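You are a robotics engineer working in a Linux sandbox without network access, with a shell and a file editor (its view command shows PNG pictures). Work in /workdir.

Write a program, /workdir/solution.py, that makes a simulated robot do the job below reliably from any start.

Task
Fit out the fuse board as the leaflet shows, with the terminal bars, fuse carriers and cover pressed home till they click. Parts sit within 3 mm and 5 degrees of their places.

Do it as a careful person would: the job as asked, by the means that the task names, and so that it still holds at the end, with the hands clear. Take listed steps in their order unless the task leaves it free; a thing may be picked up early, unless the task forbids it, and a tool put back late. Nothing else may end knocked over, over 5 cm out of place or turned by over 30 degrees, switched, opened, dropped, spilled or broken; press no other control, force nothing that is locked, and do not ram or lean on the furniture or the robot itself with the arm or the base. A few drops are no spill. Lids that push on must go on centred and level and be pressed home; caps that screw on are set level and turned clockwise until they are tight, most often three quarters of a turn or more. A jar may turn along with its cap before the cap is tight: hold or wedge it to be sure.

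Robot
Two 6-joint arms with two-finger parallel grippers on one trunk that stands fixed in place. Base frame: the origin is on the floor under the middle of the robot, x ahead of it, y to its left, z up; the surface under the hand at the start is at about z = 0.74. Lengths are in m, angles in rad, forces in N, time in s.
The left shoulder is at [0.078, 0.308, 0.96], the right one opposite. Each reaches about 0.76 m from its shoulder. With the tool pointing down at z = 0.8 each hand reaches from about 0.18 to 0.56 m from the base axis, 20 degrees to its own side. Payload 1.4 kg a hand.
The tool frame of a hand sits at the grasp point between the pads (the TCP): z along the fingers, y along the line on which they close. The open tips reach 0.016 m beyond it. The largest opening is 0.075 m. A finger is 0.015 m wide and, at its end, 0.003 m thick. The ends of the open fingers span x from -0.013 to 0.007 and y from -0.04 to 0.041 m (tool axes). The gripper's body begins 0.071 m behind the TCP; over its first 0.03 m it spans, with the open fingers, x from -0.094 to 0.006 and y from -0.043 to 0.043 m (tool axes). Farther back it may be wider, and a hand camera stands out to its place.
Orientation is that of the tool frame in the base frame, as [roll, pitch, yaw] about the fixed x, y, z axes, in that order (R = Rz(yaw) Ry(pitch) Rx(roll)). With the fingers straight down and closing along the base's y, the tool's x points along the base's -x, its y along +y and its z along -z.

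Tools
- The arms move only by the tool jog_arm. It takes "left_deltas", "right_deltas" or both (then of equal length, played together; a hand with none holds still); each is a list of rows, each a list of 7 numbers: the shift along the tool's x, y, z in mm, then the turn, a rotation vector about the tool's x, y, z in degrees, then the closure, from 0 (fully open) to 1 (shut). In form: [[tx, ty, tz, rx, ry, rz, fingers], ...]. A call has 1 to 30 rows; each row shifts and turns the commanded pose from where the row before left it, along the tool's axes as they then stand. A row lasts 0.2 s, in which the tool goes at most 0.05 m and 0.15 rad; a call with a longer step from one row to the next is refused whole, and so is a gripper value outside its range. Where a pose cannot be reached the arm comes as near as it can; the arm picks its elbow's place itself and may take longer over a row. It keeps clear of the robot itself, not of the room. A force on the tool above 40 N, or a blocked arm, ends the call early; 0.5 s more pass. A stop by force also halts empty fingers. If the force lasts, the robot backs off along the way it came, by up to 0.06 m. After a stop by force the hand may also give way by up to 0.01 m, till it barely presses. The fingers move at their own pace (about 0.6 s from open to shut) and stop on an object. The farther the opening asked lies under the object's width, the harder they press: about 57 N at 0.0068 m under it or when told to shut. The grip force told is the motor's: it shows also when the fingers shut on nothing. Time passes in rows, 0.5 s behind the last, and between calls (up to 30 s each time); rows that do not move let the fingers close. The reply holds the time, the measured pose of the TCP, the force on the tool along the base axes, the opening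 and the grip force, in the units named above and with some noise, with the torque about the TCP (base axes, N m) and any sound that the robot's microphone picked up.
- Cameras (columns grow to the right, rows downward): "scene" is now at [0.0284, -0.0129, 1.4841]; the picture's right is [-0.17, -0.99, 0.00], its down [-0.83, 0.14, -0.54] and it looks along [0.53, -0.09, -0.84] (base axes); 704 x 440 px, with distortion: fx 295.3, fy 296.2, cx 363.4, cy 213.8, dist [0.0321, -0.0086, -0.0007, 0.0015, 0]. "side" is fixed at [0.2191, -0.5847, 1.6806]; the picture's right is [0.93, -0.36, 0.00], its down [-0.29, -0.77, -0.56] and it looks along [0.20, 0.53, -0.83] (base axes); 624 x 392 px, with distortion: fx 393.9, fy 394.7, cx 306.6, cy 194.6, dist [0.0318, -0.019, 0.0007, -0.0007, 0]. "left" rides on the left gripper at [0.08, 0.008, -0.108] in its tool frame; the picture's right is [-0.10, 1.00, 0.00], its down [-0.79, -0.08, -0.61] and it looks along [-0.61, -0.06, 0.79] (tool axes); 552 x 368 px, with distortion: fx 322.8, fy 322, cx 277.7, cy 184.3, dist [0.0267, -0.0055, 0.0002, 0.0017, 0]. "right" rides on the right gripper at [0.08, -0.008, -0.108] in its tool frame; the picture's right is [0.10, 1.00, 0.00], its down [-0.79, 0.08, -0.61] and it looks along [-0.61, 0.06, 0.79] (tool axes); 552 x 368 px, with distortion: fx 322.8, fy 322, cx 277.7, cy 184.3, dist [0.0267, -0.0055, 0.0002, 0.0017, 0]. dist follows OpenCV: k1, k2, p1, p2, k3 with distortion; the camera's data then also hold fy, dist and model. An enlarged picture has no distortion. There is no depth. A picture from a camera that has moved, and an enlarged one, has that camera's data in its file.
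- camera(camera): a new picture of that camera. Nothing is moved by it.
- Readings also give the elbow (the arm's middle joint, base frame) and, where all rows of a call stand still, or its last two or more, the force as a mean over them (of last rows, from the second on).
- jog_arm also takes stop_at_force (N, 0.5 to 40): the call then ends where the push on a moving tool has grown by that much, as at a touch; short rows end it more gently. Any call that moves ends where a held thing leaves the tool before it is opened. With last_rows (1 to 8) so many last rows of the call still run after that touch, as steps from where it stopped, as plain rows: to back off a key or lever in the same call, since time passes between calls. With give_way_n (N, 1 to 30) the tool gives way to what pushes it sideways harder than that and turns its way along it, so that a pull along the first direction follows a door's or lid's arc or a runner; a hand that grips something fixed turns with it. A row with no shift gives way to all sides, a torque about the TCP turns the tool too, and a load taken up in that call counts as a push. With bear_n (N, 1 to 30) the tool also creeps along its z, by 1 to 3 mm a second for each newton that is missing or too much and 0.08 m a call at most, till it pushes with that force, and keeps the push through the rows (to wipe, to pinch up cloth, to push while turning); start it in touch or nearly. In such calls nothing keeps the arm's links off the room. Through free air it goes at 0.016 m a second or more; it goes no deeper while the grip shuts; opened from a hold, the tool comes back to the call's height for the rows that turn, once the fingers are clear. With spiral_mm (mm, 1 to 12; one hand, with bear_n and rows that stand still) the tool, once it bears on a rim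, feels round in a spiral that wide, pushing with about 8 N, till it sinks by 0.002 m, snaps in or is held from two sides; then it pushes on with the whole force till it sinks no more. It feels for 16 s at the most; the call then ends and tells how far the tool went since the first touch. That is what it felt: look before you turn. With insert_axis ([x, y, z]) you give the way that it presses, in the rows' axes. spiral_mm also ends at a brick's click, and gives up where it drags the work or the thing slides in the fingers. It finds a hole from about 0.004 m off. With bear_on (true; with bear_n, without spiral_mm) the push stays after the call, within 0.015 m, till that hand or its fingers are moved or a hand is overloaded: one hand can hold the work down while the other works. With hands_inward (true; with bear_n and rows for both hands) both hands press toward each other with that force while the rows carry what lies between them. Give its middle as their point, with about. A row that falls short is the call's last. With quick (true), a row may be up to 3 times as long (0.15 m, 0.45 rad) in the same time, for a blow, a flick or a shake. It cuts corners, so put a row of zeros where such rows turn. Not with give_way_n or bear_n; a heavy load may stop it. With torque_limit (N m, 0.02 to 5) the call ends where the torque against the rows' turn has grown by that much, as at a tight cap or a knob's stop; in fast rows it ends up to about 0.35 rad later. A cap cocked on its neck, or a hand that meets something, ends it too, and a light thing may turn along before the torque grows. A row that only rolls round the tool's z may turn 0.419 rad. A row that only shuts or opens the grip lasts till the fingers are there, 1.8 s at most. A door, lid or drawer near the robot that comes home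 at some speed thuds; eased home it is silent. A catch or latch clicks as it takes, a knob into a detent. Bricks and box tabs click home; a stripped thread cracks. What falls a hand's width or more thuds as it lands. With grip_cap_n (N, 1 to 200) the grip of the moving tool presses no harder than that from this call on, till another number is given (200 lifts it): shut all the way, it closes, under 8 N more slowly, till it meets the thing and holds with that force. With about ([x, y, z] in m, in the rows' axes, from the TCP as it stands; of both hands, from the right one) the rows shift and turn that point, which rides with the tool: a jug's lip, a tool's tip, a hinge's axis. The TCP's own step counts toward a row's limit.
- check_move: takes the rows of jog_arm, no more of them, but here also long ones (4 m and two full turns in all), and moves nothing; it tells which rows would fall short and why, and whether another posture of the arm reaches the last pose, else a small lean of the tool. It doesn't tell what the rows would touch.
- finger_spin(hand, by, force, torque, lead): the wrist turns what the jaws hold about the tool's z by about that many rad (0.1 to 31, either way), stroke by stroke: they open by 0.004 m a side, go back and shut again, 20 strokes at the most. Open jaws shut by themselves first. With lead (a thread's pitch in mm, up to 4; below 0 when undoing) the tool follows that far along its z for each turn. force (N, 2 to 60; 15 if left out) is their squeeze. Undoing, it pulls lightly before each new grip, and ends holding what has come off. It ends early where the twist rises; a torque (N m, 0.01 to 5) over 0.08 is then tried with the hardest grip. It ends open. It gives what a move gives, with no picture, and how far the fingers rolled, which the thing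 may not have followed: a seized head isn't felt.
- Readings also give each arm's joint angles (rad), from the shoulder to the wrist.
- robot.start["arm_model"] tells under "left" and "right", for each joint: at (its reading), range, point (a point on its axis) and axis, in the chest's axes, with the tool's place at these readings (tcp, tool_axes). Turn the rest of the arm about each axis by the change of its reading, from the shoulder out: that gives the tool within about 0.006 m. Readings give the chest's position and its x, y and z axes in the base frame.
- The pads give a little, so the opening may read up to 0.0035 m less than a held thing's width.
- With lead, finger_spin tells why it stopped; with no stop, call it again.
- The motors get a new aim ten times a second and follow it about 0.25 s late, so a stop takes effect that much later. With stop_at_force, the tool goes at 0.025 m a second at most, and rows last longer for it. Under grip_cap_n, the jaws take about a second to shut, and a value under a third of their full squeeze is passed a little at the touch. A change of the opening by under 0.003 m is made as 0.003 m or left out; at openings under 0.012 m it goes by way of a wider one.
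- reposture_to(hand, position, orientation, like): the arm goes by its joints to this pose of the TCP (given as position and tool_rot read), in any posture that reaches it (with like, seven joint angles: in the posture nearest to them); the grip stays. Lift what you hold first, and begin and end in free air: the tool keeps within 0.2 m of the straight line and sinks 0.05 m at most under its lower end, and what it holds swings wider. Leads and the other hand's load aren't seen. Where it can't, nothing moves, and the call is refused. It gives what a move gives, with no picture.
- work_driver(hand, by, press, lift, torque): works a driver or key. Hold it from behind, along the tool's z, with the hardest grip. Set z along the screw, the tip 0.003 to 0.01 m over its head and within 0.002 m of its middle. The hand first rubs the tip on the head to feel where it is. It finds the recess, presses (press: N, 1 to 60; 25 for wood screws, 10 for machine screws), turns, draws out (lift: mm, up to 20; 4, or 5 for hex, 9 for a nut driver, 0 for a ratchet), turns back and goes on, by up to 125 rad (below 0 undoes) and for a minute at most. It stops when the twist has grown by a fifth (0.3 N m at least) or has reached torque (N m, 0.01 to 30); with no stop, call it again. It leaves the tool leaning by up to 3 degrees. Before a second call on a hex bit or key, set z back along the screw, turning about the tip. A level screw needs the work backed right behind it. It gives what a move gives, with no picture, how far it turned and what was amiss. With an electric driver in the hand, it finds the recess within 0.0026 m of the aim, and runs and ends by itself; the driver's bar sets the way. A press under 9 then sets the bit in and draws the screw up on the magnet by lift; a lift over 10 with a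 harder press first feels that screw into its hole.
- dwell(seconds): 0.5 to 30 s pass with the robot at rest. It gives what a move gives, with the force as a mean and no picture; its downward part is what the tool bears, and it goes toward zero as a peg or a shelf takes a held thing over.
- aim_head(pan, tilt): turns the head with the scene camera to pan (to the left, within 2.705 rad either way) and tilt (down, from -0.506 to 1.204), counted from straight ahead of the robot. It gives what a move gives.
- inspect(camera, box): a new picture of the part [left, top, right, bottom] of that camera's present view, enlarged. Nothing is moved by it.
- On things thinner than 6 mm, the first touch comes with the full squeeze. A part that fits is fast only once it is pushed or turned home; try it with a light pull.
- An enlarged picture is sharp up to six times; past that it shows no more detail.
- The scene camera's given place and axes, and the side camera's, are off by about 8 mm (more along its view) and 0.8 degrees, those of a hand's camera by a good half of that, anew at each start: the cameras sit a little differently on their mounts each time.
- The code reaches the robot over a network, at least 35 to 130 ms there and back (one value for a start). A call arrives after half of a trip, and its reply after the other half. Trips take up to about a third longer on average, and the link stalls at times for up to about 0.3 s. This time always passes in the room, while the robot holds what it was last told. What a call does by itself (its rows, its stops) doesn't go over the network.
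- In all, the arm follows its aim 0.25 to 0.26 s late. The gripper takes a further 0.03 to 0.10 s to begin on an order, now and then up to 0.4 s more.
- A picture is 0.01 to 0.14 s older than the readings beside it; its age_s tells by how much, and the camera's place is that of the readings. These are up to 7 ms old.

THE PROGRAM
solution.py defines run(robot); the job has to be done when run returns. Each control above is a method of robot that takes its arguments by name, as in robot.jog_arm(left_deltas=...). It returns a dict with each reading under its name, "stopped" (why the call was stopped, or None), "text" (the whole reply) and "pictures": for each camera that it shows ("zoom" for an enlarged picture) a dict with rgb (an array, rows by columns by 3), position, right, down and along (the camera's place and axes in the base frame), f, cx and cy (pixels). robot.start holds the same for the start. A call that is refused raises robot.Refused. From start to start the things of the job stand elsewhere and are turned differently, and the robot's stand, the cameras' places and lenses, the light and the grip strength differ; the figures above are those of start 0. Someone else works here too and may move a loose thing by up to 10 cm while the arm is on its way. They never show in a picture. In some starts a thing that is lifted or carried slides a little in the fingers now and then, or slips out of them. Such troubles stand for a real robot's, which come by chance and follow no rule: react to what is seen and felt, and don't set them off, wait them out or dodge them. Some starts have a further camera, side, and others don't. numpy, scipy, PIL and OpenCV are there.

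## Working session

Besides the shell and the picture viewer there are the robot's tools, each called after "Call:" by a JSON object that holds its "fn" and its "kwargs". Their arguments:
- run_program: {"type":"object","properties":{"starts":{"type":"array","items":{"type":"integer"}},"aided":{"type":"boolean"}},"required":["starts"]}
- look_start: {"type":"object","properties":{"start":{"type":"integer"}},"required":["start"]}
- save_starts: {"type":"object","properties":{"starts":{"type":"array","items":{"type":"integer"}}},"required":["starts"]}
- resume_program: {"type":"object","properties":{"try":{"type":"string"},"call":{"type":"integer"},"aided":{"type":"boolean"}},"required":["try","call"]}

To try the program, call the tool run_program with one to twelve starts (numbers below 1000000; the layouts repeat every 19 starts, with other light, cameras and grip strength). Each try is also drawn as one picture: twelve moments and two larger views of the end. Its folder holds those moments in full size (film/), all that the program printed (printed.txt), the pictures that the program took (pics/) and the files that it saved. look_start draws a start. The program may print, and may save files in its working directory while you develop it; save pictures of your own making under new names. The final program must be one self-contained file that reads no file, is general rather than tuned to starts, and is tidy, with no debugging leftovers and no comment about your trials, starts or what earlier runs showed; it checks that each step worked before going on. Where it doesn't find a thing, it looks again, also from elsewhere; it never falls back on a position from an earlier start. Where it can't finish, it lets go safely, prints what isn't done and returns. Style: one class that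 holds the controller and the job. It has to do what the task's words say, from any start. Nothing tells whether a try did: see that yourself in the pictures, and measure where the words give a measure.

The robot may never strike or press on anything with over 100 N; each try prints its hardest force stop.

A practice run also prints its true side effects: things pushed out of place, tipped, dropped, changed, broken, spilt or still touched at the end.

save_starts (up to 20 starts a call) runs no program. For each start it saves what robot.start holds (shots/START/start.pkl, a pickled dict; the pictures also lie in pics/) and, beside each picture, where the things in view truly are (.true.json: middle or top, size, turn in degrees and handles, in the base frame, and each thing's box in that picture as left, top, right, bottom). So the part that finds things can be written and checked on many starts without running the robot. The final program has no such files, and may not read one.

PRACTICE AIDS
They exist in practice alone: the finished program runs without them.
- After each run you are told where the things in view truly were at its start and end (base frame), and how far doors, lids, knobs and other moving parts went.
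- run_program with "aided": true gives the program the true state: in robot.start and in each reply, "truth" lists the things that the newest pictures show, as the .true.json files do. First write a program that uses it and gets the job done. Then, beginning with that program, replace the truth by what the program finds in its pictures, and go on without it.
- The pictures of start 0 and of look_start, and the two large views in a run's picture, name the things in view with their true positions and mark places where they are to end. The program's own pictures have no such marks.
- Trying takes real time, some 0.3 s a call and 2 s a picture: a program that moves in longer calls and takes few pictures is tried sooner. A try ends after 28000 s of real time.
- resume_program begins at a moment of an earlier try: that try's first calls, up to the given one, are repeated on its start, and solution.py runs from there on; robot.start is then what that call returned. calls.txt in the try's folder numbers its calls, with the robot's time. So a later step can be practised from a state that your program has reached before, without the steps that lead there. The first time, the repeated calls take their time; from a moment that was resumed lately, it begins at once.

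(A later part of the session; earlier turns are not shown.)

View /workdir/runs/002_start0/pics/001_zoom.png

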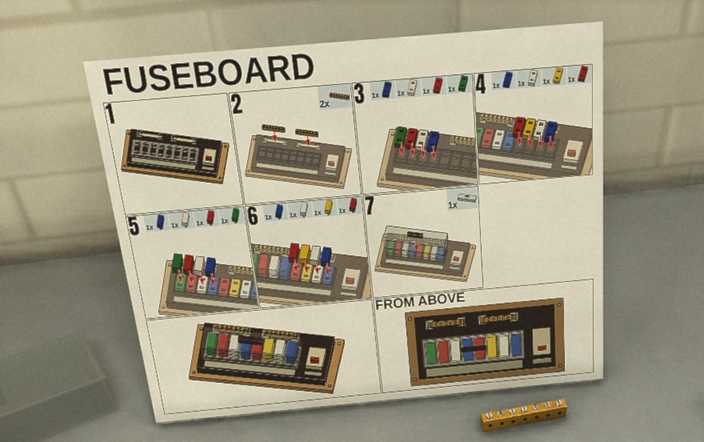

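```bash
cd /workdir; cat > util.py <<'EOF'
import cv2, numpy as np
def tile(ims,c):
    h=max(i.shape[0] for i in ims); w=max(i.shape[1] for i in ims)
    r=(len(ims)+c-1)//c
    o=np.zeros((h*r,w*c,3),np.uint8)
    for k,i in enumerate(ims): o[k//c*h:k//c*h+i.shape[0],k%c*w:k%c*w+i.shape[1]]=i
    return o
EOF
python3 -c "
from util import *
cv2.imwrite('tmp/a.png',tile([cv2.imread(f'runs/002_start0/pics/00{i}_zoom.png') for i in (2,3,4,5)],2))
cv2.imwrite('tmp/b.png',tile([cv2.imread(f'runs/002_start0/pics/00{i}_zoom.png') for i in (6,7,8,9)],2))
"
```

```text
(no output)
```

View /workdir/tmp/a.png

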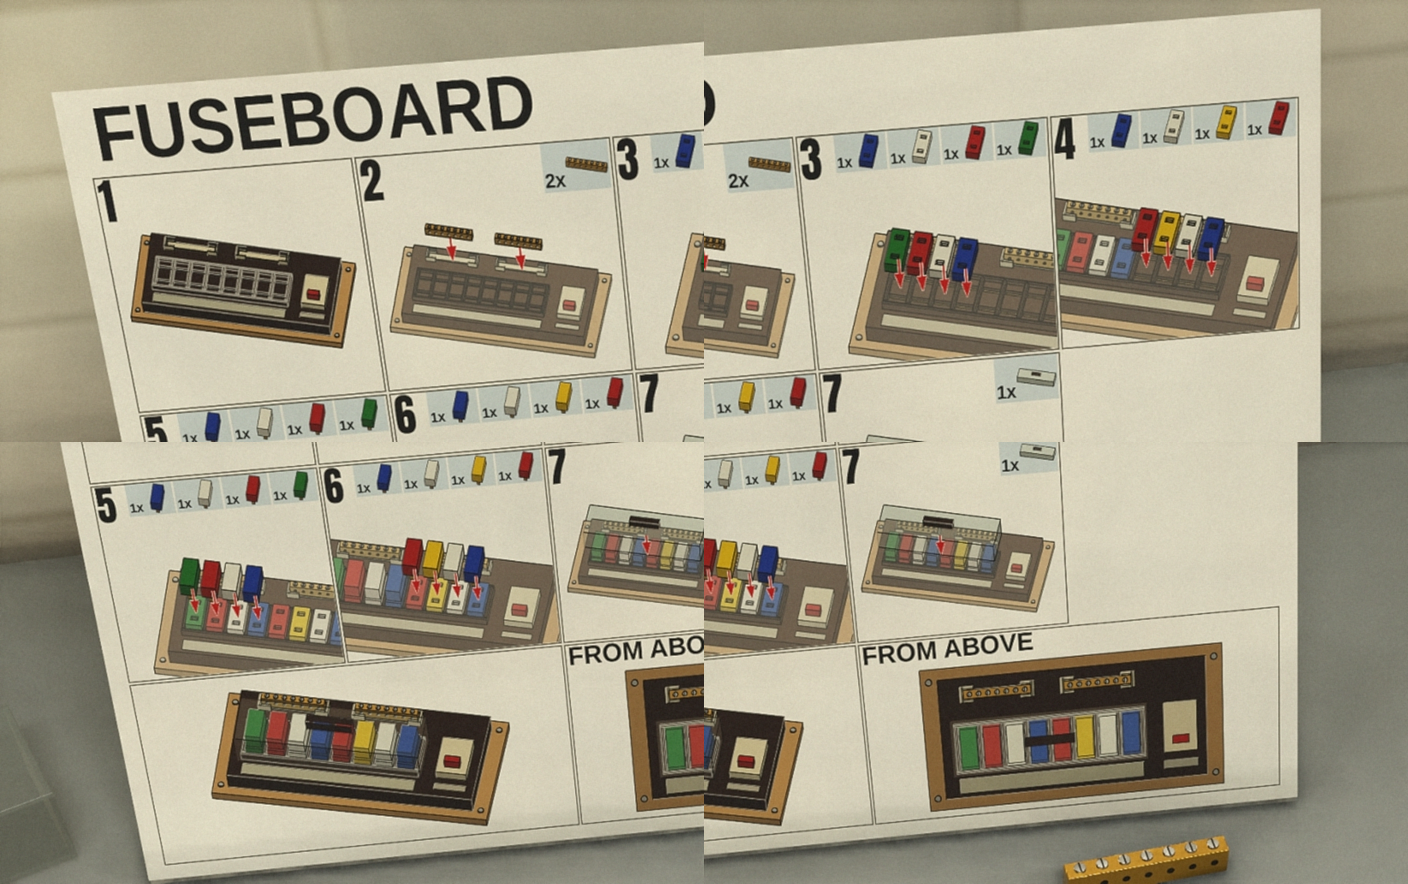

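View /workdir/tmp/b.png

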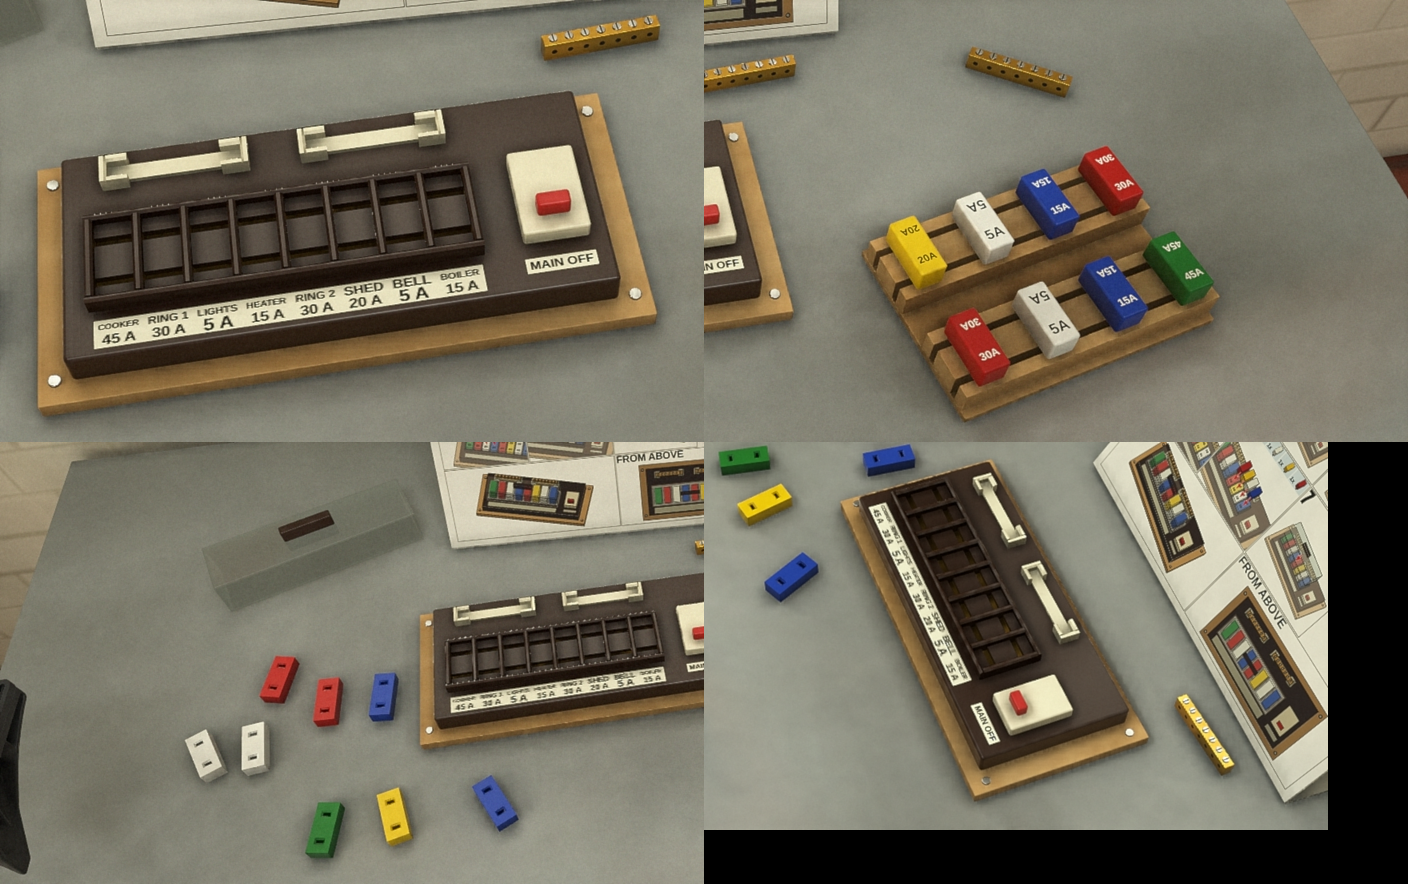

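```bash
cd /workdir; cat > solution.py <<'EOF'
import numpy as np, pickle, time
from scipy.spatial.transform import Rotation as Ro
def pose(r,h):
    return np.array(r[h+"_position"]), Ro.from_euler("xyz", r[h+"_tool_rot"]).as_matrix()
def run(robot):
    r = robot.start
    log=[]
    def jog(tag,**k):
        nonlocal r
        t=time.time()
        r=robot.jog_arm(**k)
        print(tag, r["clock"], r["left_position"], r["left_tool_rot"], r["left_ft_force"], r["left_joint angles"], r["left_opening"], list(r["pictures"].keys()), r["stopped"], round(time.time()-t,2))
    jog("still",left_deltas=[[0,0,0,0,0,0,0]])
    print(r["text"])
    print({k:v for k,v in r.items() if k not in("text","pictures")})
    jog("move",left_deltas=[[-30,-50+15,20,0,0,0,0]]*5)
    for i in range(2): jog("still",left_deltas=[[0,0,0,0,0,0,0]])
    for i in range(6): jog("x-1",left_deltas=[[-1,0,0,0,0,0,0]])
    for i in range(8): jog("x+1",left_deltas=[[1,0,0,0,0,0,0]])
    for i in range(6): jog("y+1",left_deltas=[[0,1,0,0,0,0,0]])
    for i in range(8): jog("y-1",left_deltas=[[0,-1,0,0,0,0,0]])
    for i in range(6): jog("z+1",left_deltas=[[0,0,1,0,0,0,0]])
    for i in range(8): jog("z-1",left_deltas=[[0,0,-1,0,0,0,0]])
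    r=robot.camera(camera="left"); print(r["text"]); print(r.keys())
    r=robot.inspect(camera="left",box=[0,0,552,368]); print(r["text"]); print(r.keys(), r["pictures"]["zoom"]["rgb"].shape)
    r=robot.inspect(camera="left",box=[138,92,414,276]); print(r["text"]); print(r.keys(), r["pictures"]["zoom"]["rgb"].shape)
    print(robot.check_move(left_deltas=[[0,0,0,0,0,90,0]]))
    print(robot.check_move(left_deltas=[[0,0,0,0,0,-120,0]]))
    r=robot.dwell(seconds=0.5); print(r["text"])
EOF
```

```text
(no output)
```

Call:
{"fn": "run_program", "kwargs": {"starts": [0]}}

```text
start 0: the program crashed; ended at 1 s after 2 calls; force stops 0; side effects: none; picture: runs/003_start0/film.png
truly, at the start (base frame, m): green fuse shield middle [0.379, 0.273, 0.747], turned -100.0 degrees; red fuse shield middle [0.566, 0.333, 0.747], turned -104.0 degrees; white fuse shield middle [0.483, 0.4, 0.747], turned -65.0 degrees; blue fuse shield middle [0.379, 0.107, 0.747], turned -64.0 degrees; red fuse shield middle [0.527, 0.279, 0.747], turned -93.0 degrees; yellow fuse shield middle [0.382, 0.206, 0.747], turned -78.0 degrees; white fuse shield middle [0.483, 0.35, 0.747], turned -84.0 degrees; blue fuse shield middle [0.524, 0.22, 0.747], turned -96.0 degrees; green fuse carrier middle [0.429, -0.437, 0.767], turned -77.0 degrees; red fuse carrier middle [0.394, -0.285, 0.767], turned -77.0 degrees; white fuse carrier middle [0.484, -0.318, 0.767], turned -77.0 degrees; blue fuse carrier middle [0.418, -0.387, 0.767], turned -77.0 degrees; red fuse carrier middle [0.507, -0.419, 0.767], turned -77.0 degrees; yellow fuse carrier middle [0.472, -0.267, 0.767], turned -77.0 degrees; white fuse carrier middle [0.406, -0.336, 0.767], turned -77.0 degrees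; blue fuse carrier middle [0.496, -0.369, 0.767], turned -77.0 degrees
truly, at the end (base frame, m): green fuse shield middle [0.379, 0.273, 0.747], turned -100.0 degrees; red fuse shield middle [0.566, 0.333, 0.747], turned -104.0 degrees; white fuse shield middle [0.483, 0.4, 0.747], turned -65.0 degrees; blue fuse shield middle [0.379, 0.107, 0.747], turned -64.0 degrees; red fuse shield middle [0.527, 0.279, 0.747], turned -93.0 degrees; yellow fuse shield middle [0.382, 0.206, 0.747], turned -78.0 degrees; white fuse shield middle [0.483, 0.35, 0.747], turned -84.0 degrees; blue fuse shield middle [0.524, 0.22, 0.747], turned -96.0 degrees; green fuse carrier middle [0.429, -0.437, 0.767], turned -77.0 degrees; red fuse carrier middle [0.394, -0.285, 0.767], turned -77.0 degrees; white fuse carrier middle [0.484, -0.318, 0.767], turned -77.0 degrees; blue fuse carrier middle [0.418, -0.387, 0.767], turned -77.0 degrees; red fuse carrier middle [0.507, -0.419, 0.767], turned -77.0 degrees; yellow fuse carrier middle [0.472, -0.267, 0.767], turned -77.0 degrees; white fuse carrier middle [0.406, -0.336, 0.767], turned -77.0 degrees; blue fuse carrier middle [0.496, -0.369, 0.767], turned -77.0 degrees
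5, 0.007, -3.14]
left_ft_force: [-0.7, -0.3, -0.8]
left_mean force: [-0.15, -0.22, -0.07]
left_wrist_torque: [0.0, -0.01, 0.05]
left_opening: 0.0751
left_grip_force: 0.1
left_joint angles: [-0.438, 0.094, 0.0, 1.73, 1.307, 1.574, -0.436]
left_elbow: [0.1012, 0.319, 1.223]
right_position: [0.2325, -0.4921, 1.0074]
right_tool_rot: [-3.123, 0.005, 3.14]
right_ft_force: [-0.4, 0.2, -0.2]
right_mean force: [-0.28, -0.22, -0.16]
right_wrist_torque: [0.0, 0.0, -0.01]
right_opening: 0.0751
right_grip_force: 0.0
right_joint angles: [-0.719, 0.056, 0.0, 1.66, 1.41, 1.581, -0.717]
right_elbow: [0.0862, -0.323, 1.2239]
left joints allow a turn about the tool's z of: [1.571, -2.618]
chest position: [0.0, 0.0002, 0.9601]
chest axes: [[1.0, 0.0, 0.0], [0.0, 1.0, 0.0], [0.0, 0.0, 1.0]]
head pan, tilt: [-0.171, 0.998]
{'stopped': None, 'clock': 0.8, 'left_position': [0.2867, 0.4277, 0.979], 'left_tool_rot': [3.135, 0.007, -3.14], 'left_ft_force': [-0.7, -0.3, -0.8], 'left_mean force': [-0.15, -0.22, -0.07], 'left_wrist_torque': [0.0, -0.01, 0.05], 'left_opening': 0.0751, 'left_grip_force': 0.1, 'left_joint angles': [-0.438, 0.094, 0.0, 1.73, 1.307, 1.574, -0.436], 'left_elbow': [0.1012, 0.319, 1.223], 'right_position': [0.2325, -0.4921, 1.0074], 'right_tool_rot': [-3.123, 0.005, 3.14], 'right_ft_force': [-0.4, 0.2, -0.2], 'right_mean force': [-0.28, -0.22, -0.16], 'right_wrist_torque': [0.0, 0.0, -0.01], 'right_opening': 0.0751, 'right_grip_force': 0.0, 'right_joint angles': [-0.719, 0.056, 0.0, 1.66, 1.41, 1.581, -0.717], 'right_elbow': [0.0862, -0.323, 1.2239], "left joints allow a turn about the tool's z of": [1.571, -2.618], 'chest position': [0.0, 0.0002, 0.9601], 'chest axes': [[1.0, 0.0, 0.0], [0.0, 1.0, 0.0], [0.0, 0.0, 1.0]], 'head pan, tilt': [-0.171, 0.998]}
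Traceback (most recent call last):
  File "solution.py", line 16, in run
    jog("move",left_deltas=[[-30,-50+15,20,0,0,0,0]]*5)
    ~~~^^^^^^^^^^^^^^^^^^^^^^^^^^^^^^^^^^^^^^^^^^^^^^^^
  File "solution.py", line 11, in jog
    r=robot.jog_arm(**k)
Refused: row 1 steps farther than a row can; nothing moved
```

```bash
cd /workdir; sed -i 's/\[\[-30,-50+15,20,0,0,0,0\]\]\*5/[[-25,-35,20,0,0,0,0]]*5/; /print(r\["text"\])$/{/^    print/d}; /print({k:v for k,v in r.items/d' solution.py; cat >> solution.py <<'EOF'
    print("\n"*3+"."*3000)
EOF
```

```text
(no output)
```

Call:
{"fn": "run_program", "kwargs": {"starts": [0]}}

```text
start 0: the program ran to its end; ended at 37 s after 52 calls; force stops 0; side effects: none; picture: runs/004_start0/film.png
truly, at the start (base frame, m): green fuse shield middle [0.379, 0.273, 0.747], turned -100.0 degrees; red fuse shield middle [0.566, 0.333, 0.747], turned -104.0 degrees; white fuse shield middle [0.483, 0.4, 0.747], turned -65.0 degrees; blue fuse shield middle [0.379, 0.107, 0.747], turned -64.0 degrees; red fuse shield middle [0.527, 0.279, 0.747], turned -93.0 degrees; yellow fuse shield middle [0.382, 0.206, 0.747], turned -78.0 degrees; white fuse shield middle [0.483, 0.35, 0.747], turned -84.0 degrees; blue fuse shield middle [0.524, 0.22, 0.747], turned -96.0 degrees; green fuse carrier middle [0.429, -0.437, 0.767], turned -77.0 degrees; red fuse carrier middle [0.394, -0.285, 0.767], turned -77.0 degrees; white fuse carrier middle [0.484, -0.318, 0.767], turned -77.0 degrees; blue fuse carrier middle [0.418, -0.387, 0.767], turned -77.0 degrees; red fuse carrier middle [0.507, -0.419, 0.767], turned -77.0 degrees; yellow fuse carrier middle [0.472, -0.267, 0.767], turned -77.0 degrees; white fuse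 carrier middle [0.406, -0.336, 0.767], turned -77.0 degrees; blue fuse carrier middle [0.496, -0.369, 0.767], turned -77.0 degrees
truly, at the end (base frame, m): green fuse shield middle [0.379, 0.273, 0.747], turned -100.0 degrees; red fuse shield middle [0.566, 0.333, 0.747], turned -104.0 degrees; white fuse shield middle [0.483, 0.4, 0.747], turned -65.0 degrees; blue fuse shield middle [0.379, 0.107, 0.747], turned -64.0 degrees; red fuse shield middle [0.527, 0.279, 0.747], turned -93.0 degrees; yellow fuse shield middle [0.382, 0.206, 0.747], turned -78.0 degrees; white fuse shield middle [0.483, 0.35, 0.747], turned -84.0 degrees; blue fuse shield middle [0.524, 0.22, 0.747], turned -96.0 degrees; green fuse carrier middle [0.429, -0.437, 0.767], turned -77.0 degrees; red fuse carrier middle [0.394, -0.285, 0.767], turned -77.0 degrees; white fuse carrier middle [0.484, -0.318, 0.767], turned -77.0 degrees; blue fuse carrier middle [0.418, -0.387, 0.767], turned -77.0 degrees; red fuse carrier middle [0.507, -0.419, 0.767], turned -77.0 degrees; yellow fuse carrier middle [0.472, -0.267, 0.767], turned -77.0 degrees; white fuse carrier middle [0.406, -0.336, 0.767], turned -77.0 degrees; blue fuse carrier middle [0.496, -0.369, 0.767], turned -77.0 degrees
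................................................................................................................................................................................................................................................................................................................................................................................................................................................................................................................................................................................................................................................................................................................................................................................................................................................................................................................................................................................................................................................................................................................................................................................................................................................................................................................................................................................................................................................................................................................................................................................................................................................................................................................................................................................................................................................................................................................................................................................................................................................................................................................................................................................................................................................................................................................................................................................................................................................................................................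...................................................................................................
```

```bash
cd /workdir; sed -i '$d' solution.py; cut -c1-260 runs/004_start0/printed.txt | grep -v '^\.\.\.' | grep -v '^right_' | head -70; ls runs/004_start0/pics | head -20
```

```text
still 0.8 [0.2867, 0.4277, 0.979] [3.135, 0.007, -3.14] [-0.7, -0.3, -0.8] [-0.438, 0.094, 0.0, 1.73, 1.307, 1.574, -0.436] 0.0751 [] None 0.49
move 2.3 [0.4062, 0.2578, 0.8791] [-3.141, 0.005, 3.141] [-6.8, 2.2, -0.8] [0.108, 0.51, 0.0, 1.585, 1.04, 1.573, 0.108] 0.0751 [] None 0.9
still 3.1 [0.4059, 0.2569, 0.8778] [-3.141, 0.004, 3.14] [-2.4, 0.5, 0.2] [0.11, 0.513, 0.0, 1.585, 1.04, 1.571, 0.108] 0.0751 [] None 0.43
still 3.9 [0.4059, 0.2569, 0.8778] [-3.141, 0.004, 3.14] [-2.7, 0.6, 0.3] [0.11, 0.513, 0.0, 1.585, 1.04, 1.571, 0.108] 0.0751 [] None 0.45
x-1 4.6 [0.4094, 0.256, 0.878] [3.141, 0.007, 3.138] [-7.6, 1.5, -0.7] [0.112, 0.524, 0.0, 1.569, 1.042, 1.571, 0.108] 0.0751 [] None 0.44
x-1 5.4 [0.4121, 0.2557, 0.8782] [3.142, 0.01, 3.141] [-2.5, 0.8, -0.5] [0.112, 0.531, 0.0, 1.557, 1.044, 1.571, 0.112] 0.0751 [] None 0.4
x-1 6.2 [0.414, 0.2548, 0.8788] [3.142, 0.01, 3.141] [-1.3, 0.2, -0.5] [0.113, 0.538, 0.0, 1.545, 1.051, 1.571, 0.113] 0.0751 [] None 0.71
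x-1 6.9 [0.4157, 0.2541, 0.8782] [3.142, 0.009, 3.141] [-3.0, 0.7, -0.9] [0.113, 0.545, 0.0, 1.534, 1.054, 1.571, 0.115] 0.0751 [] None 0.44
x-1 7.7 [0.4169, 0.2537, 0.8785] [3.142, 0.01, 3.141] [-2.1, 1.2, -0.5] [0.115, 0.548, 0.0, 1.529, 1.054, 1.571, 0.115] 0.0751 [] None 0.42
x-1 8.4 [0.4182, 0.2543, 0.879] [3.141, 0.012, -3.138] [-0.5, -0.7, 1.5] [0.113, 0.552, 0.0, 1.52, 1.058, 1.571, 0.117] 0.0751 [] None 0.43
x+1 9.2 [0.4178, 0.2529, 0.8789] [3.141, 0.011, -3.14] [-4.0, 0.8, -0.3] [0.117, 0.552, 0.0, 1.52, 1.059, 1.571, 0.119] 0.0751 [] None 0.43
x+1 10.0 [0.4179, 0.253, 0.8789] [3.141, 0.011, -3.14] [-1.9, 0.8, -0.2] [0.117, 0.552, 0.0, 1.52, 1.059, 1.571, 0.119] 0.0751 [] None 0.42
x+1 10.7 [0.4177, 0.253, 0.8788] [3.141, 0.011, -3.14] [1.8, 0.1, 0.5] [0.117, 0.552, 0.0, 1.522, 1.058, 1.573, 0.119] 0.0751 [] None 0.41
x+1 11.5 [0.4176, 0.253, 0.8787] [3.141, 0.011, -3.14] [0.4, -0.3, 0.1] [0.117, 0.552, 0.0, 1.522, 1.058, 1.573, 0.119] 0.0751 [] None 0.65
x+1 12.2 [0.4144, 0.253, 0.8769] [3.142, 0.002, -3.14] [1.7, 0.6, -0.1] [0.117, 0.552, 0.0, 1.532, 1.058, 1.573, 0.119] 0.0751 [] None 0.38
x+1 13.0 [0.4131, 0.2534, 0.8765] [3.14, -0.002, -3.14] [2.3, 0.2, 0.4] [0.117, 0.548, 0.0, 1.539, 1.056, 1.573, 0.119] 0.0751 [] None 0.38
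x+1 13.8 [0.4113, 0.2529, 0.8768] [3.14, 0.0, -3.14] [2.7, -0.6, 0.1] [0.119, 0.541, 0.0, 1.548, 1.054, 1.573, 0.12] 0.0751 [] None 0.38
x+1 14.5 [0.41, 0.252, 0.8763] [3.14, -0.002, -3.14] [2.7, 0.5, -0.1] [0.12, 0.538, 0.0, 1.557, 1.051, 1.573, 0.122] 0.0751 [] None 0.44
y+1 15.3 [0.41, 0.253, 0.8765] [3.14, -0.002, -3.14] [1.7, -1.0, 0.6] [0.119, 0.538, 0.0, 1.557, 1.051, 1.573, 0.122] 0.0751 [] None 0.37
y+1 16.1 [0.4101, 0.2531, 0.8774] [3.14, 0.0, -3.138] [3.2, -0.4, 1.1] [0.119, 0.534, 0.0, 1.557, 1.051, 1.573, 0.122] 0.0751 [] None 0.37
y+1 16.8 [0.4099, 0.2539, 0.8772] [3.14, 0.0, -3.138] [1.8, -0.2, 0.4] [0.117, 0.534, 0.0, 1.557, 1.051, 1.573, 0.119] 0.0751 [] None 0.66
y+1 17.6 [0.4099, 0.2549, 0.8771] [3.14, 0.0, -3.138] [2.1, -1.3, 0.1] [0.113, 0.534, 0.0, 1.557, 1.051, 1.573, 0.117] 0.0751 [] None 0.4
y+1 18.3 [0.4095, 0.2562, 0.8778] [3.14, 0.002, -3.138] [5.6, -1.3, 0.2] [0.112, 0.529, 0.0, 1.562, 1.051, 1.573, 0.113] 0.0751 [] None 0.37
y+1 19.1 [0.4094, 0.2567, 0.8775] [3.14, 0.0, -3.138] [-0.4, -0.4, 0.3] [0.11, 0.531, 0.0, 1.56, 1.051, 1.573, 0.113] 0.0751 [] None 0.38
y-1 19.9 [0.4094, 0.2565, 0.8776] [3.14, 0.0, -3.138] [1.3, 0.0, -0.8] [0.11, 0.531, 0.0, 1.562, 1.051, 1.573, 0.113] 0.0751 [] None 0.37
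y-1 20.6 [0.4094, 0.256, 0.8776] [3.14, 0.0, -3.14] [0.9, 0.6, -0.6] [0.112, 0.531, 0.0, 1.562, 1.051, 1.573, 0.113] 0.0751 [] None 0.37
y-1 21.4 [0.4093, 0.2557, 0.8776] [3.14, 0.0, -3.14] [0.8, -0.2, 0.4] [0.112, 0.531, 0.0, 1.562, 1.051, 1.573, 0.113] 0.0751 [] None 0.37
y-1 22.2 [0.4092, 0.255, 0.8777] [3.14, 0.0, -3.141] [0.2, 0.8, -0.2] [0.115, 0.531, 0.0, 1.56, 1.051, 1.573, 0.115] 0.0751 [] None 0.71
y-1 22.9 [0.4092, 0.255, 0.8777] [3.14, 0.0, -3.141] [1.0, -0.1, -0.9] [0.115, 0.531, 0.0, 1.562, 1.051, 1.573, 0.115] 0.0751 [] None 0.43
y-1 23.7 [0.4095, 0.2533, 0.8778] [3.14, 0.0, -3.14] [-2.4, 0.9, -1.8] [0.119, 0.531, 0.0, 1.56, 1.051, 1.573, 0.119] 0.0751 [] None 0.42
y-1 24.4 [0.4095, 0.2518, 0.8775] [3.14, 0.002, -3.14] [-1.6, 0.7, -0.8] [0.122, 0.531, 0.0, 1.56, 1.049, 1.573, 0.122] 0.0751 [] None 0.44
y-1 25.2 [0.4096, 0.2513, 0.8775] [3.14, 0.002, -3.14] [-5.7, 0.9, -1.1] [0.124, 0.531, 0.0, 1.56, 1.049, 1.573, 0.126] 0.0751 [] None 0.44
z+1 26.1 [0.4101, 0.2516, 0.8779] [3.141, 0.004, -3.138] [3.0, -0.6, -0.2] [0.122, 0.531, 0.0, 1.559, 1.049, 1.573, 0.126] 0.0751 [] None 0.52
z+1 26.8 [0.4107, 0.2514, 0.8775] [3.141, 0.007, -3.14] [-1.6, 0.7, 2.0] [0.124, 0.531, 0.0, 1.559, 1.045, 1.573, 0.126] 0.0751 [] None 0.39
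z+1 27.6 [0.4113, 0.2515, 0.877] [3.142, 0.01, -3.14] [3.5, -0.7, 1.8] [0.122, 0.531, 0.0, 1.562, 1.04, 1.573, 0.126] 0.0751 [] None 0.66
z+1 28.4 [0.4109, 0.2516, 0.876] [3.142, 0.009, -3.138] [-0.1, 0.0, 1.0] [0.122, 0.531, 0.0, 1.566, 1.037, 1.573, 0.126] 0.0751 [] None 0.38
z+1 29.1 [0.411, 0.2511, 0.8756] [3.142, 0.009, -3.14] [0.0, -0.8, -0.2] [0.124, 0.532, 0.0, 1.566, 1.035, 1.573, 0.126] 0.0751 [] None 0.39
z+1 29.9 [0.4105, 0.2512, 0.874] [3.142, 0.009, -3.14] [-0.6, 0.6, 1.4] [0.124, 0.532, 0.0, 1.571, 1.028, 1.573, 0.126] 0.0751 [] None 0.38
z-1 30.6 [0.4103, 0.2513, 0.874] [3.142, 0.009, -3.14] [-1.4, -0.5, -0.5] [0.124, 0.532, 0.0, 1.571, 1.03, 1.573, 0.126] 0.0751 [] None 0.37
z-1 31.4 [0.4102, 0.2513, 0.8741] [-3.141, 0.007, -3.14] [-1.7, 0.7, -0.2] [0.124, 0.532, 0.0, 1.571, 1.031, 1.573, 0.126] 0.0751 [] None 0.35
z-1 32.2 [0.41, 0.2515, 0.8746] [3.141, 0.005, -3.14] [-1.9, -0.2, 0.2] [0.124, 0.532, 0.0, 1.571, 1.033, 1.573, 0.126] 0.0751 [] None 0.37
z-1 32.9 [0.4108, 0.2517, 0.876] [3.141, 0.007, -3.138] [2.3, -0.5, -0.2] [0.122, 0.532, 0.0, 1.564, 1.038, 1.573, 0.126] 0.0751 [] None 0.76
z-1 33.7 [0.4099, 0.2509, 0.8762] [3.14, 0.003, -3.14] [-1.0, 0.2, -1.3] [0.124, 0.532, 0.0, 1.562, 1.044, 1.573, 0.126] 0.0751 [] None 0.45
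z-1 34.5 [0.4098, 0.2508, 0.8766] [3.14, 0.002, -3.14] [-6.6, 1.1, -1.1] [0.124, 0.532, 0.0, 1.56, 1.045, 1.573, 0.126] 0.0751 [] None 0.42
z-1 35.2 [0.41, 0.2506, 0.877] [3.14, 0.003, -3.14] [-0.3, 0.1, -0.4] [0.126, 0.532, 0.0, 1.56, 1.045, 1.573, 0.127] 0.0751 [] None 0.43
z-1 36.0 [0.4095, 0.2511, 0.8775] [3.14, 0.0, -3.14] [0.1, 0.5, -0.4] [0.124, 0.532, 0.0, 1.559, 1.051, 1.573, 0.126] 0.0751 [] None 0.42
taken
dict_keys(['stopped', 'text', 'taken', 'pictures'])
1.02 times; it has an f, cx and cy of its own
dict_keys(['stopped', 'text', '1.02 times; it has an f, cx and cy of its own', 'pictures']) (372, 552, 3)
2.01 times; it has an f, cx and cy of its own
dict_keys(['stopped', 'text', '2.01 times; it has an f, cx and cy of its own', 'pictures']) (372, 552, 3)
{'stopped': None, 'text': 'every row is in reach', 'every row is in reach': '', 'pictures': {}}
{'stopped': None, 'text': 'left hand would fall short: row 1 (row 1: joint 6 at its end (1 is at the shoulder); short by 0.002 m and 0.07 rad; no clear posture reaches the last pose from here; it does with the tool turned by [-0.227, -0.14, 0.0] rad about the 
clock: 37.3
left_position: [0.4096, 0.2511, 0.8775]
left_tool_rot: [3.14, 0.002, -3.14]
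left_ft_force: [0.3, 0.3, -0.9]
left_mean force: [-0.73, 0.39, -0.47]
left_wrist_torque: [-0.02, -0.04, 0.0]
left_opening: 0.0751
left_grip_force: 0.1
left_joint angles: [0.124, 0.532, 0.0, 1.559, 1.051, 1.573, 0.126]
left_elbow: [0.2131, 0.2811, 1.1878]
chest position: [0.0, 0.0002, 0.9601]
chest axes: [[1.0, 0.0, 0.0], [0.0, 1.0, 0.0], [0.0, 0.0, 1.0]]
head pan, tilt: [-0.171, 0.998]



000_left.json
000_left.png
000_right.json
000_right.png
000_scene.json
000_scene.png
000_side.json
000_side.png
053_left.json
053_left.png
054_zoom.json
054_zoom.png
055_zoom.json
055_zoom.png
```

```bash
cd /workdir; cat >> util.py <<'EOF'
import json
def load(path):
    j=json.load(open(path.replace('.png','.json')))
    j['rgb']=cv2.imread(path)[:,:,::-1].copy()
    for k in('position','right','down','along'): j[k]=np.array(j[k])
    return j
def Kof(p): return np.array([[p['f'],0,p['cx']],[0,p.get('fy',p['f']),p['cy']],[0,0,1.]])
def Rof(p): return np.stack([p['right'],p['down'],p['along']],1)
def ray(p,uv):
    n=cv2.undistortPoints(np.array(uv,float).reshape(-1,1,2),Kof(p),np.array(p.get('dist',np.zeros(5)),float)).reshape(-1,2)
    return np.c_[n,np.ones(len(n))]@Rof(p).T
def onplane(p,uv,z):
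    d=ray(p,uv); return p['position']+d*((z-p['position'][2])/d[:,2])[:,None]
def proj(p,X):
    Xc=(np.array(X,float).reshape(-1,3)-p['position'])@Rof(p)
    return cv2.projectPoints(Xc,np.zeros(3),np.zeros(3),Kof(p),np.array(p.get('dist',np.zeros(5)),float))[0].reshape(-1,2)
EOF
python3 -c "
from util import *
np.set_printoptions(precision=4,suppress=True)
p=load('runs/002_start0/pics/006_zoom.png')
print(onplane(p,[[37,171],[598,93],[657,316],[38,407]],0.75))
print(onplane(p,[[62,160],[574,92],[619,280],[66,361]],0.77))
print(onplane(p,[[83,218],[470,165],[485,241],[85,298]],0.78))
print(onplane(p,[[545,40],[658,18]],0.752))
p=load('runs/002_start0/pics/001_zoom.png')
print(onplane(p,[[157,422],[603,380]],0.74))
p=load('runs/002_start0/pics/008_zoom.png')
print(onplane(p,[[230,169],[422,98]],0.74))
"

```

```text
[[ 0.6117  0.175   0.75  ]
 [ 0.6133 -0.1845  0.75  ]
 [ 0.4424 -0.1833  0.75  ]
 [ 0.4438  0.1751  0.75  ]]
[[ 0.6017  0.1548  0.77  ]
 [ 0.6007 -0.1651  0.77  ]
 [ 0.4586 -0.1625  0.77  ]
 [ 0.4591  0.1544  0.77  ]]
[[ 0.5484  0.1408  0.78  ]
 [ 0.5479 -0.0898  0.78  ]
 [ 0.4921 -0.0894  0.78  ]
 [ 0.4925  0.1408  0.78  ]]
[[ 0.6621 -0.1588  0.752 ]
 [ 0.6683 -0.2374  0.752 ]]
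[[ 0.7178  0.1376  0.74  ]
 [ 0.6985 -0.2823  0.74  ]]
[[0.6639 0.3955 0.74  ]
 [0.737  0.1743 0.74  ]]
```

```bash
cd /workdir; cat > kin.py <<'EOF'
import numpy as np, pickle
from scipy.spatial.transform import Rotation as Ro
from scipy.optimize import least_squares
IDX=[0,1,3,4,5,6]
def rot(v): return Ro.from_rotvec(v).as_matrix()
class Kin:
    def __init__(s,start,h):
        m=start['arm_model'][h]
        s.at=np.array(m['at'])[IDX]; s.rng=np.array(m['range'])[IDX]
        c=np.array(start['chest position'])
        s.pt=np.array(m['point'])[IDX]+c; s.ax=np.array(m['axis'])[IDX]; s.ax/=np.linalg.norm(s.ax,axis=1)[:,None]
        s.T0=np.eye(4); s.T0[:3,:3]=Ro.from_matrix(np.array(m['tool_axes']).T).as_matrix(); s.T0[:3,3]=np.array(m['tcp'])+c
    def fk(s,q,jac=False):
        R=np.eye(3); t=np.zeros(3); P=[];A=[]
        for i in range(6):
            p=R@s.pt[i]+t; a=R@s.ax[i]; P.append(p);A.append(a)
            Ri=rot(a*(q[i]-s.at[i])); R=Ri@R; t=Ri@(t-p)+p
        T=np.eye(4); T[:3,:3]=R@s.T0[:3,:3]; T[:3,3]=R@s.T0[:3,3]+t
        if not jac: return T
        P=np.array(P);A=np.array(A)
        return T,np.vstack([np.cross(A,T[:3,3]-P).T,A.T]),P
    def ik(s,T,q=None,margin=0.0,it=40):
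        if q is None:
            q=np.array([0,1.0,1.2,0.5,1.57,0.]); d=T[:3,3]-s.pt[0]
            q[0]=np.arctan2(d[1],d[0])*np.sign(s.ax[0][2])
        q=q.copy()
        for _ in range(it):
            F,J,_=s.fk(q,True)
            e=np.r_[T[:3,3]-F[:3,3],Ro.from_matrix(T[:3,:3]@F[:3,:3].T).as_rotvec()*0.2]
            if np.linalg.norm(e)<1e-5: break
            J=J.copy(); J[3:]*=0.2
            dq=np.linalg.solve(J.T@J+1e-4*np.eye(6),J.T@e)
            dq*=min(1,0.4/np.abs(dq).max())
            q=np.clip(q+dq,s.rng[:,0]+margin,s.rng[:,1]-margin)
        return q,np.linalg.norm(e)
DOWN=np.diag([-1.,1,-1])
def tool(p,yaw=0,pitch=0):
    """yaw about base z (deg), then lean about the closing axis (deg, + = fingers point away from the camera side)"""
    T=np.eye(4); T[:3,:3]=rot([0,0,np.radians(yaw)])@rot([0,-np.radians(pitch),0])@DOWN; T[:3,3]=p; return T
EOF
python3 -c "
from kin import *
np.set_printoptions(precision=3,suppress=True,linewidth=200)
st=pickle.load(open('shots/0/start.pkl','rb'))
K={h:Kin(st,h) for h in ('left','right')}
print(K['left'].fk(np.array([0.124, 0.532, 1.559, 1.051, 1.573, 0.126])))
k=K['right']
print('max radial reach straight ahead, z=0.76')
for yaw in (0,45,90,110):
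  for pitch in (-30,0,15,30,45,60):
    best=None
    for x in np.arange(0.4,0.85,0.005):
        q,e=k.ik(tool([x,-0.3,0.76],yaw,pitch))
        if e<1e-3: best=(x,q)
    print(yaw,pitch,best)
"

```

```text
[[-1.    -0.002 -0.     0.409]
 [-0.002  1.     0.002  0.251]
 [ 0.     0.002 -1.     0.878]
 [ 0.     0.     0.     1.   ]]
max radial reach straight ahead, z=0.76
0 -30 (np.float64(0.41500000000000004), array([-0.001,  1.308,  0.837,  1.521,  1.571, -0.   ]))
0 0 (np.float64(0.5500000000000002), array([-0.   ,  1.442,  0.345,  1.355,  1.571, -0.   ]))
0 15 (np.float64(0.6150000000000002), array([-0.   ,  1.487,  0.24 ,  1.151,  1.571, -0.   ]))
0 30 (np.float64(0.6750000000000003), array([-0.   ,  1.417,  0.435,  0.766,  1.571, -0.   ]))
0 45 (np.float64(0.7350000000000003), array([-0.   ,  1.548,  0.282,  0.525,  1.571, -0.   ]))
0 60 (np.float64(0.7800000000000004), array([-0.   ,  1.6  ,  0.346,  0.148,  1.571, -0.   ]))
45 -30 (np.float64(0.4600000000000001), array([ 0.174,  1.389,  0.659,  1.536,  1.862, -0.545]))
45 0 (np.float64(0.5600000000000002), array([ 0.058,  1.393,  0.443,  1.305,  1.571, -0.727]))
45 15 (np.float64(0.6100000000000002), array([-0.001,  1.484,  0.24 ,  1.226,  1.387, -0.769]))
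45 30 (np.float64(0.6500000000000002), array([-0.057,  1.406,  0.438,  0.931,  1.188, -0.771]))
45 45 (np.float64(0.6900000000000003), array([-0.108,  1.438,  0.467,  0.677,  0.988, -0.721]))
45 60 (np.float64(0.7300000000000003), array([-0.147,  1.625,  0.24 ,  0.471,  0.803, -0.59 ]))
90 -30 (np.float64(0.5550000000000002), array([ 0.24 ,  1.332,  0.748,  1.198,  2.078, -1.296]))
90 0 (np.float64(0.5900000000000002), array([ 0.082,  1.39 ,  0.449,  1.302,  1.571, -1.488]))
90 15 (np.float64(0.5950000000000002), array([-0.001,  1.482,  0.24 ,  1.418,  1.309, -1.572]))
90 30 (np.float64(0.5900000000000002), array([-0.085,  1.494,  0.24 ,  1.454,  1.049, -1.668]))
90 45 (np.float64(0.5750000000000002), array([-0.167,  1.457,  0.387,  1.462,  0.799, -1.804]))
90 60 (np.float64(0.5400000000000001), array([-0.249,  1.384,  0.666,  1.495,  0.575, -2.042]))
110 -30 (np.float64(0.6300000000000002), array([ 0.212,  1.508,  0.386,  1.169,  2.089, -1.729]))
110 0 (np.float64(0.6050000000000002), array([ 0.077,  1.386,  0.458,  1.298,  1.571, -1.842]))
110 15 (np.float64(0.5850000000000002), array([-0.001,  1.391,  0.426,  1.416,  1.325, -1.933]))
110 30 (np.float64(0.5550000000000002), array([-0.083,  1.358,  0.525,  1.496,  1.1  , -2.059]))
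110 45 None
110 60 None
```

```bash
cd /workdir; cat > devbase.py <<'EOF'
import time
class Dev:
    def __init__(s,robot):
        s.robot=robot; s.r=robot.start; s.log=[]; s.n=0
        s.kin={h:Kin(robot.start,h) for h in('left','right')} if 'arm_model' in robot.start else None
        s.cmd={h:s.pose(h) for h in('left','right')}
        s.grip={'left':0.,'right':0.}
    def pose(s,h):
        T=np.eye(4); T[:3,:3]=Ro.from_euler('xyz',s.r[h+'_tool_rot']).as_matrix(); T[:3,3]=s.r[h+'_position']; return T
    def call(s,name,tag='',**k):
        s.n+=1
        r=getattr(s.robot,name)(**k)
        if 'clock' in r: s.r=r
        s.log.append(dict(n=s.n,name=name,tag=tag,args=k,reply={a:b for a,b in r.items() if a!='pictures'},state={a:b for a,b in s.r.items() if a not in('pictures','arm_model')},cmd={h:T.copy() for h,T in s.cmd.items()}))
        return r
    def rows(s,h,way,step=0.03,turn=0.12):
        out=[]; C=s.cmd[h]
        for T in way:
            d=T[:3,3]-C[:3,3]; w=Ro.from_matrix(C[:3,:3].T@T[:3,:3]).as_rotvec()
            n=max(1,int(np.ceil(max(np.linalg.norm(d)/step,np.linalg.norm(w)/turn))))
            for i in range(n):
                R=C[:3,:3]@rot(w*i/n)
                out.append([*map(float,R.T@d/n*1000),*map(float,np.degrees(w/n)),s.grip[h]])
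            C=T
        s.cmd[h]=C.copy(); return out
    def go(s,h,*way,step=0.03,turn=0.12,still=0,tag='',**k):
        rows=s.rows(h,way,step,turn)+[[0,0,0,0,0,0,s.grip[h]]]*still
        for i in range(0,len(rows),30):
            r=s.call('jog_arm',tag,**{h+'_deltas':rows[i:i+30]},**k)
            if r['stopped'] or 'short' in r['text']: print('STOP',tag,r['stopped'],[l for l in r['text'].split('\n') if 'short' in l]); break
        return r
    def shot(s,cam,box=None,tag=''):
        if box is None: return s.call('camera',tag,camera=cam)['pictures'][cam]
        return s.call('inspect',tag,camera=cam,box=[int(b) for b in box])['pictures']['zoom']
    def save(s): pickle.dump(s.log,open('log.pkl','wb'))
EOF
cat > exp.py <<'EOF'
def run(robot):
    d=Dev(robot)
    for b in ([268,178,385,250],[300,170,417,243],[420,140,537,213],[180,135,297,208],[405,180,522,253]): d.shot('scene',b)
    for b in ([290,135,394,200],[300,190,404,255],[310,60,414,125],[310,262,414,327],[310,320,414,385]): d.shot('side',b)
    for p,yaw,pitch in (([.42,.08,.86],0,0),([.50,.09,.82],0,10),([.57,.09,.82],0,25),([.56,.0,.83],-20,30),([.52,.10,.82],-80,10),([.5,-.02,.84],-60,20),([.6,.27,.84],0,20),([.62,.33,.83],-40,30),([.45,.33,.80],0,0)):
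        d.go('left',tool(p,yaw,pitch),still=2)
        d.shot('left'); d.shot('left',[138,62,414,246])
    d.go('left',tool([.35,.4,.95],0,0))
    for p,yaw,pitch in (([.40,-.35,.86],0,0),([.42,-.34,.82],13,0),([.45,-.30,.82],-70,0),([.62,-.21,.80],0,25),([.55,-.05,.83],20,30),([.52,-.05,.82],80,10)):
        d.go('right',tool(p,yaw,pitch),still=2)
        d.shot('right'); d.shot('right',[138,62,414,246])
    d.save()
EOF
cat kin.py devbase.py exp.py > solution.py
python3 -c "
from kin import *
st=pickle.load(open('shots/0/start.pkl','rb'))
K={h:Kin(st,h) for h in ('left','right')}
for p,yaw,pitch in (([.42,.08,.86],0,0),([.50,.09,.82],0,10),([.57,.09,.82],0,25),([.56,.0,.83],-20,30),([.52,.10,.82],-80,10),([.5,-.02,.84],-60,20),([.6,.27,.84],0,20),([.62,.33,.83],-40,30),([.45,.33,.80],0,0)): print(K['left'].ik(tool(p,yaw,pitch))[1])
for p,yaw,pitch in (([.40,-.35,.86],0,0),([.42,-.34,.82],13,0),([.45,-.30,.82],-70,0),([.62,-.21,.80],0,25),([.55,-.05,.83],20,30),([.52,-.05,.82],80,10)):print(K['right'].ik(tool(p,yaw,pitch))[1])
"
```

```text
7.526444953427963e-08
5.727103882499602e-07
1.6330103260406009e-06
3.036475448283692e-06
5.624434794561279e-06
1.9102502651848176e-06
4.752175196936001e-06
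3.1771921030812365e-06
6.04682059450814e-06
1.6313495383795447e-07
9.510094106711797e-06
2.0031189369715617e-07
1.8853223223686968e-06
3.3203341056656427e-06
7.441844118485944e-06
```

Call:
{"fn": "run_program", "kwargs": {"starts": [0]}}

```text
start 0: the program ran to its end; ended at 42 s after 56 calls; force stops 0; side effects: none; picture: runs/005_start0/film.png
truly, at the start (base frame, m): green fuse shield middle [0.379, 0.273, 0.747], turned -100.0 degrees; red fuse shield middle [0.566, 0.333, 0.747], turned -104.0 degrees; white fuse shield middle [0.483, 0.4, 0.747], turned -65.0 degrees; blue fuse shield middle [0.379, 0.107, 0.747], turned -64.0 degrees; red fuse shield middle [0.527, 0.279, 0.747], turned -93.0 degrees; yellow fuse shield middle [0.382, 0.206, 0.747], turned -78.0 degrees; white fuse shield middle [0.483, 0.35, 0.747], turned -84.0 degrees; blue fuse shield middle [0.524, 0.22, 0.747], turned -96.0 degrees; green fuse carrier middle [0.429, -0.437, 0.767], turned -77.0 degrees; red fuse carrier middle [0.394, -0.285, 0.767], turned -77.0 degrees; white fuse carrier middle [0.484, -0.318, 0.767], turned -77.0 degrees; blue fuse carrier middle [0.418, -0.387, 0.767], turned -77.0 degrees; red fuse carrier middle [0.507, -0.419, 0.767], turned -77.0 degrees; yellow fuse carrier middle [0.472, -0.267, 0.767], turned -77.0 degrees; white fuse carrier middle [0.406, -0.336, 0.767], turned -77.0 degrees; blue fuse carrier middle [0.496, -0.369, 0.767], turned -77.0 degrees
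truly, at the end (base frame, m): green fuse shield middle [0.379, 0.273, 0.747], turned -100.0 degrees; red fuse shield middle [0.566, 0.333, 0.747], turned -104.0 degrees; white fuse shield middle [0.483, 0.4, 0.747], turned -65.0 degrees; blue fuse shield middle [0.379, 0.107, 0.747], turned -64.0 degrees; red fuse shield middle [0.527, 0.279, 0.747], turned -93.0 degrees; yellow fuse shield middle [0.382, 0.206, 0.747], turned -78.0 degrees; white fuse shield middle [0.483, 0.35, 0.747], turned -84.0 degrees; blue fuse shield middle [0.524, 0.22, 0.747], turned -96.0 degrees; green fuse carrier middle [0.429, -0.437, 0.767], turned -77.0 degrees; red fuse carrier middle [0.394, -0.285, 0.767], turned -77.0 degrees; white fuse carrier middle [0.484, -0.318, 0.767], turned -77.0 degrees; blue fuse carrier middle [0.418, -0.387, 0.767], turned -77.0 degrees; red fuse carrier middle [0.507, -0.419, 0.767], turned -77.0 degrees; yellow fuse carrier middle [0.472, -0.267, 0.767], turned -77.0 degrees; white fuse carrier middle [0.406, -0.336, 0.767], turned -77.0 degrees; blue fuse carrier middle [0.496, -0.369, 0.767], turned -77.0 degrees
```

```bash
cd /workdir; ls runs/005_start0; ls runs/005_start0/pics/*.png | xargs -n1 basename | tr '\n' ' '; python3 -c "
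from util import *
import glob
f=sorted(glob.glob('runs/005_start0/pics/*_left.png'))[1:]+sorted(glob.glob('runs/005_start0/pics/*_right.png'))[1:]
ims=[cv2.imread(x) for x in f]
for i,x in zip(ims,f): cv2.putText(i,x.split('/')[-1],(5,20),0,.6,(0,0,255),2)
cv2.imwrite('tmp/a.png',tile(ims[:9],3));cv2.imwrite('tmp/b.png',tile(ims[9:],3))
"
```

```text
calls.txt
film
film.png
log.pkl
pics
printed.txt
solution.py
000_left.png 000_right.png 000_scene.png 000_side.png 001_zoom.png 002_zoom.png 003_zoom.png 004_zoom.png 005_zoom.png 006_zoom.png 007_zoom.png 008_zoom.png 009_zoom.png 010_zoom.png 012_left.png 013_zoom.png 016_left.png 017_zoom.png 019_left.png 020_zoom.png 022_left.png 023_zoom.png 026_left.png 027_zoom.png 029_left.png 030_zoom.png 033_left.png 034_zoom.png 036_left.png 037_zoom.png 039_left.png 041_zoom.png 044_right.png 045_zoom.png 048_right.png 049_zoom.png 051_right.png 052_zoom.png 055_right.png 056_zoom.png 058_right.png 059_zoom.png 062_right.png 063_zoom.png 
```

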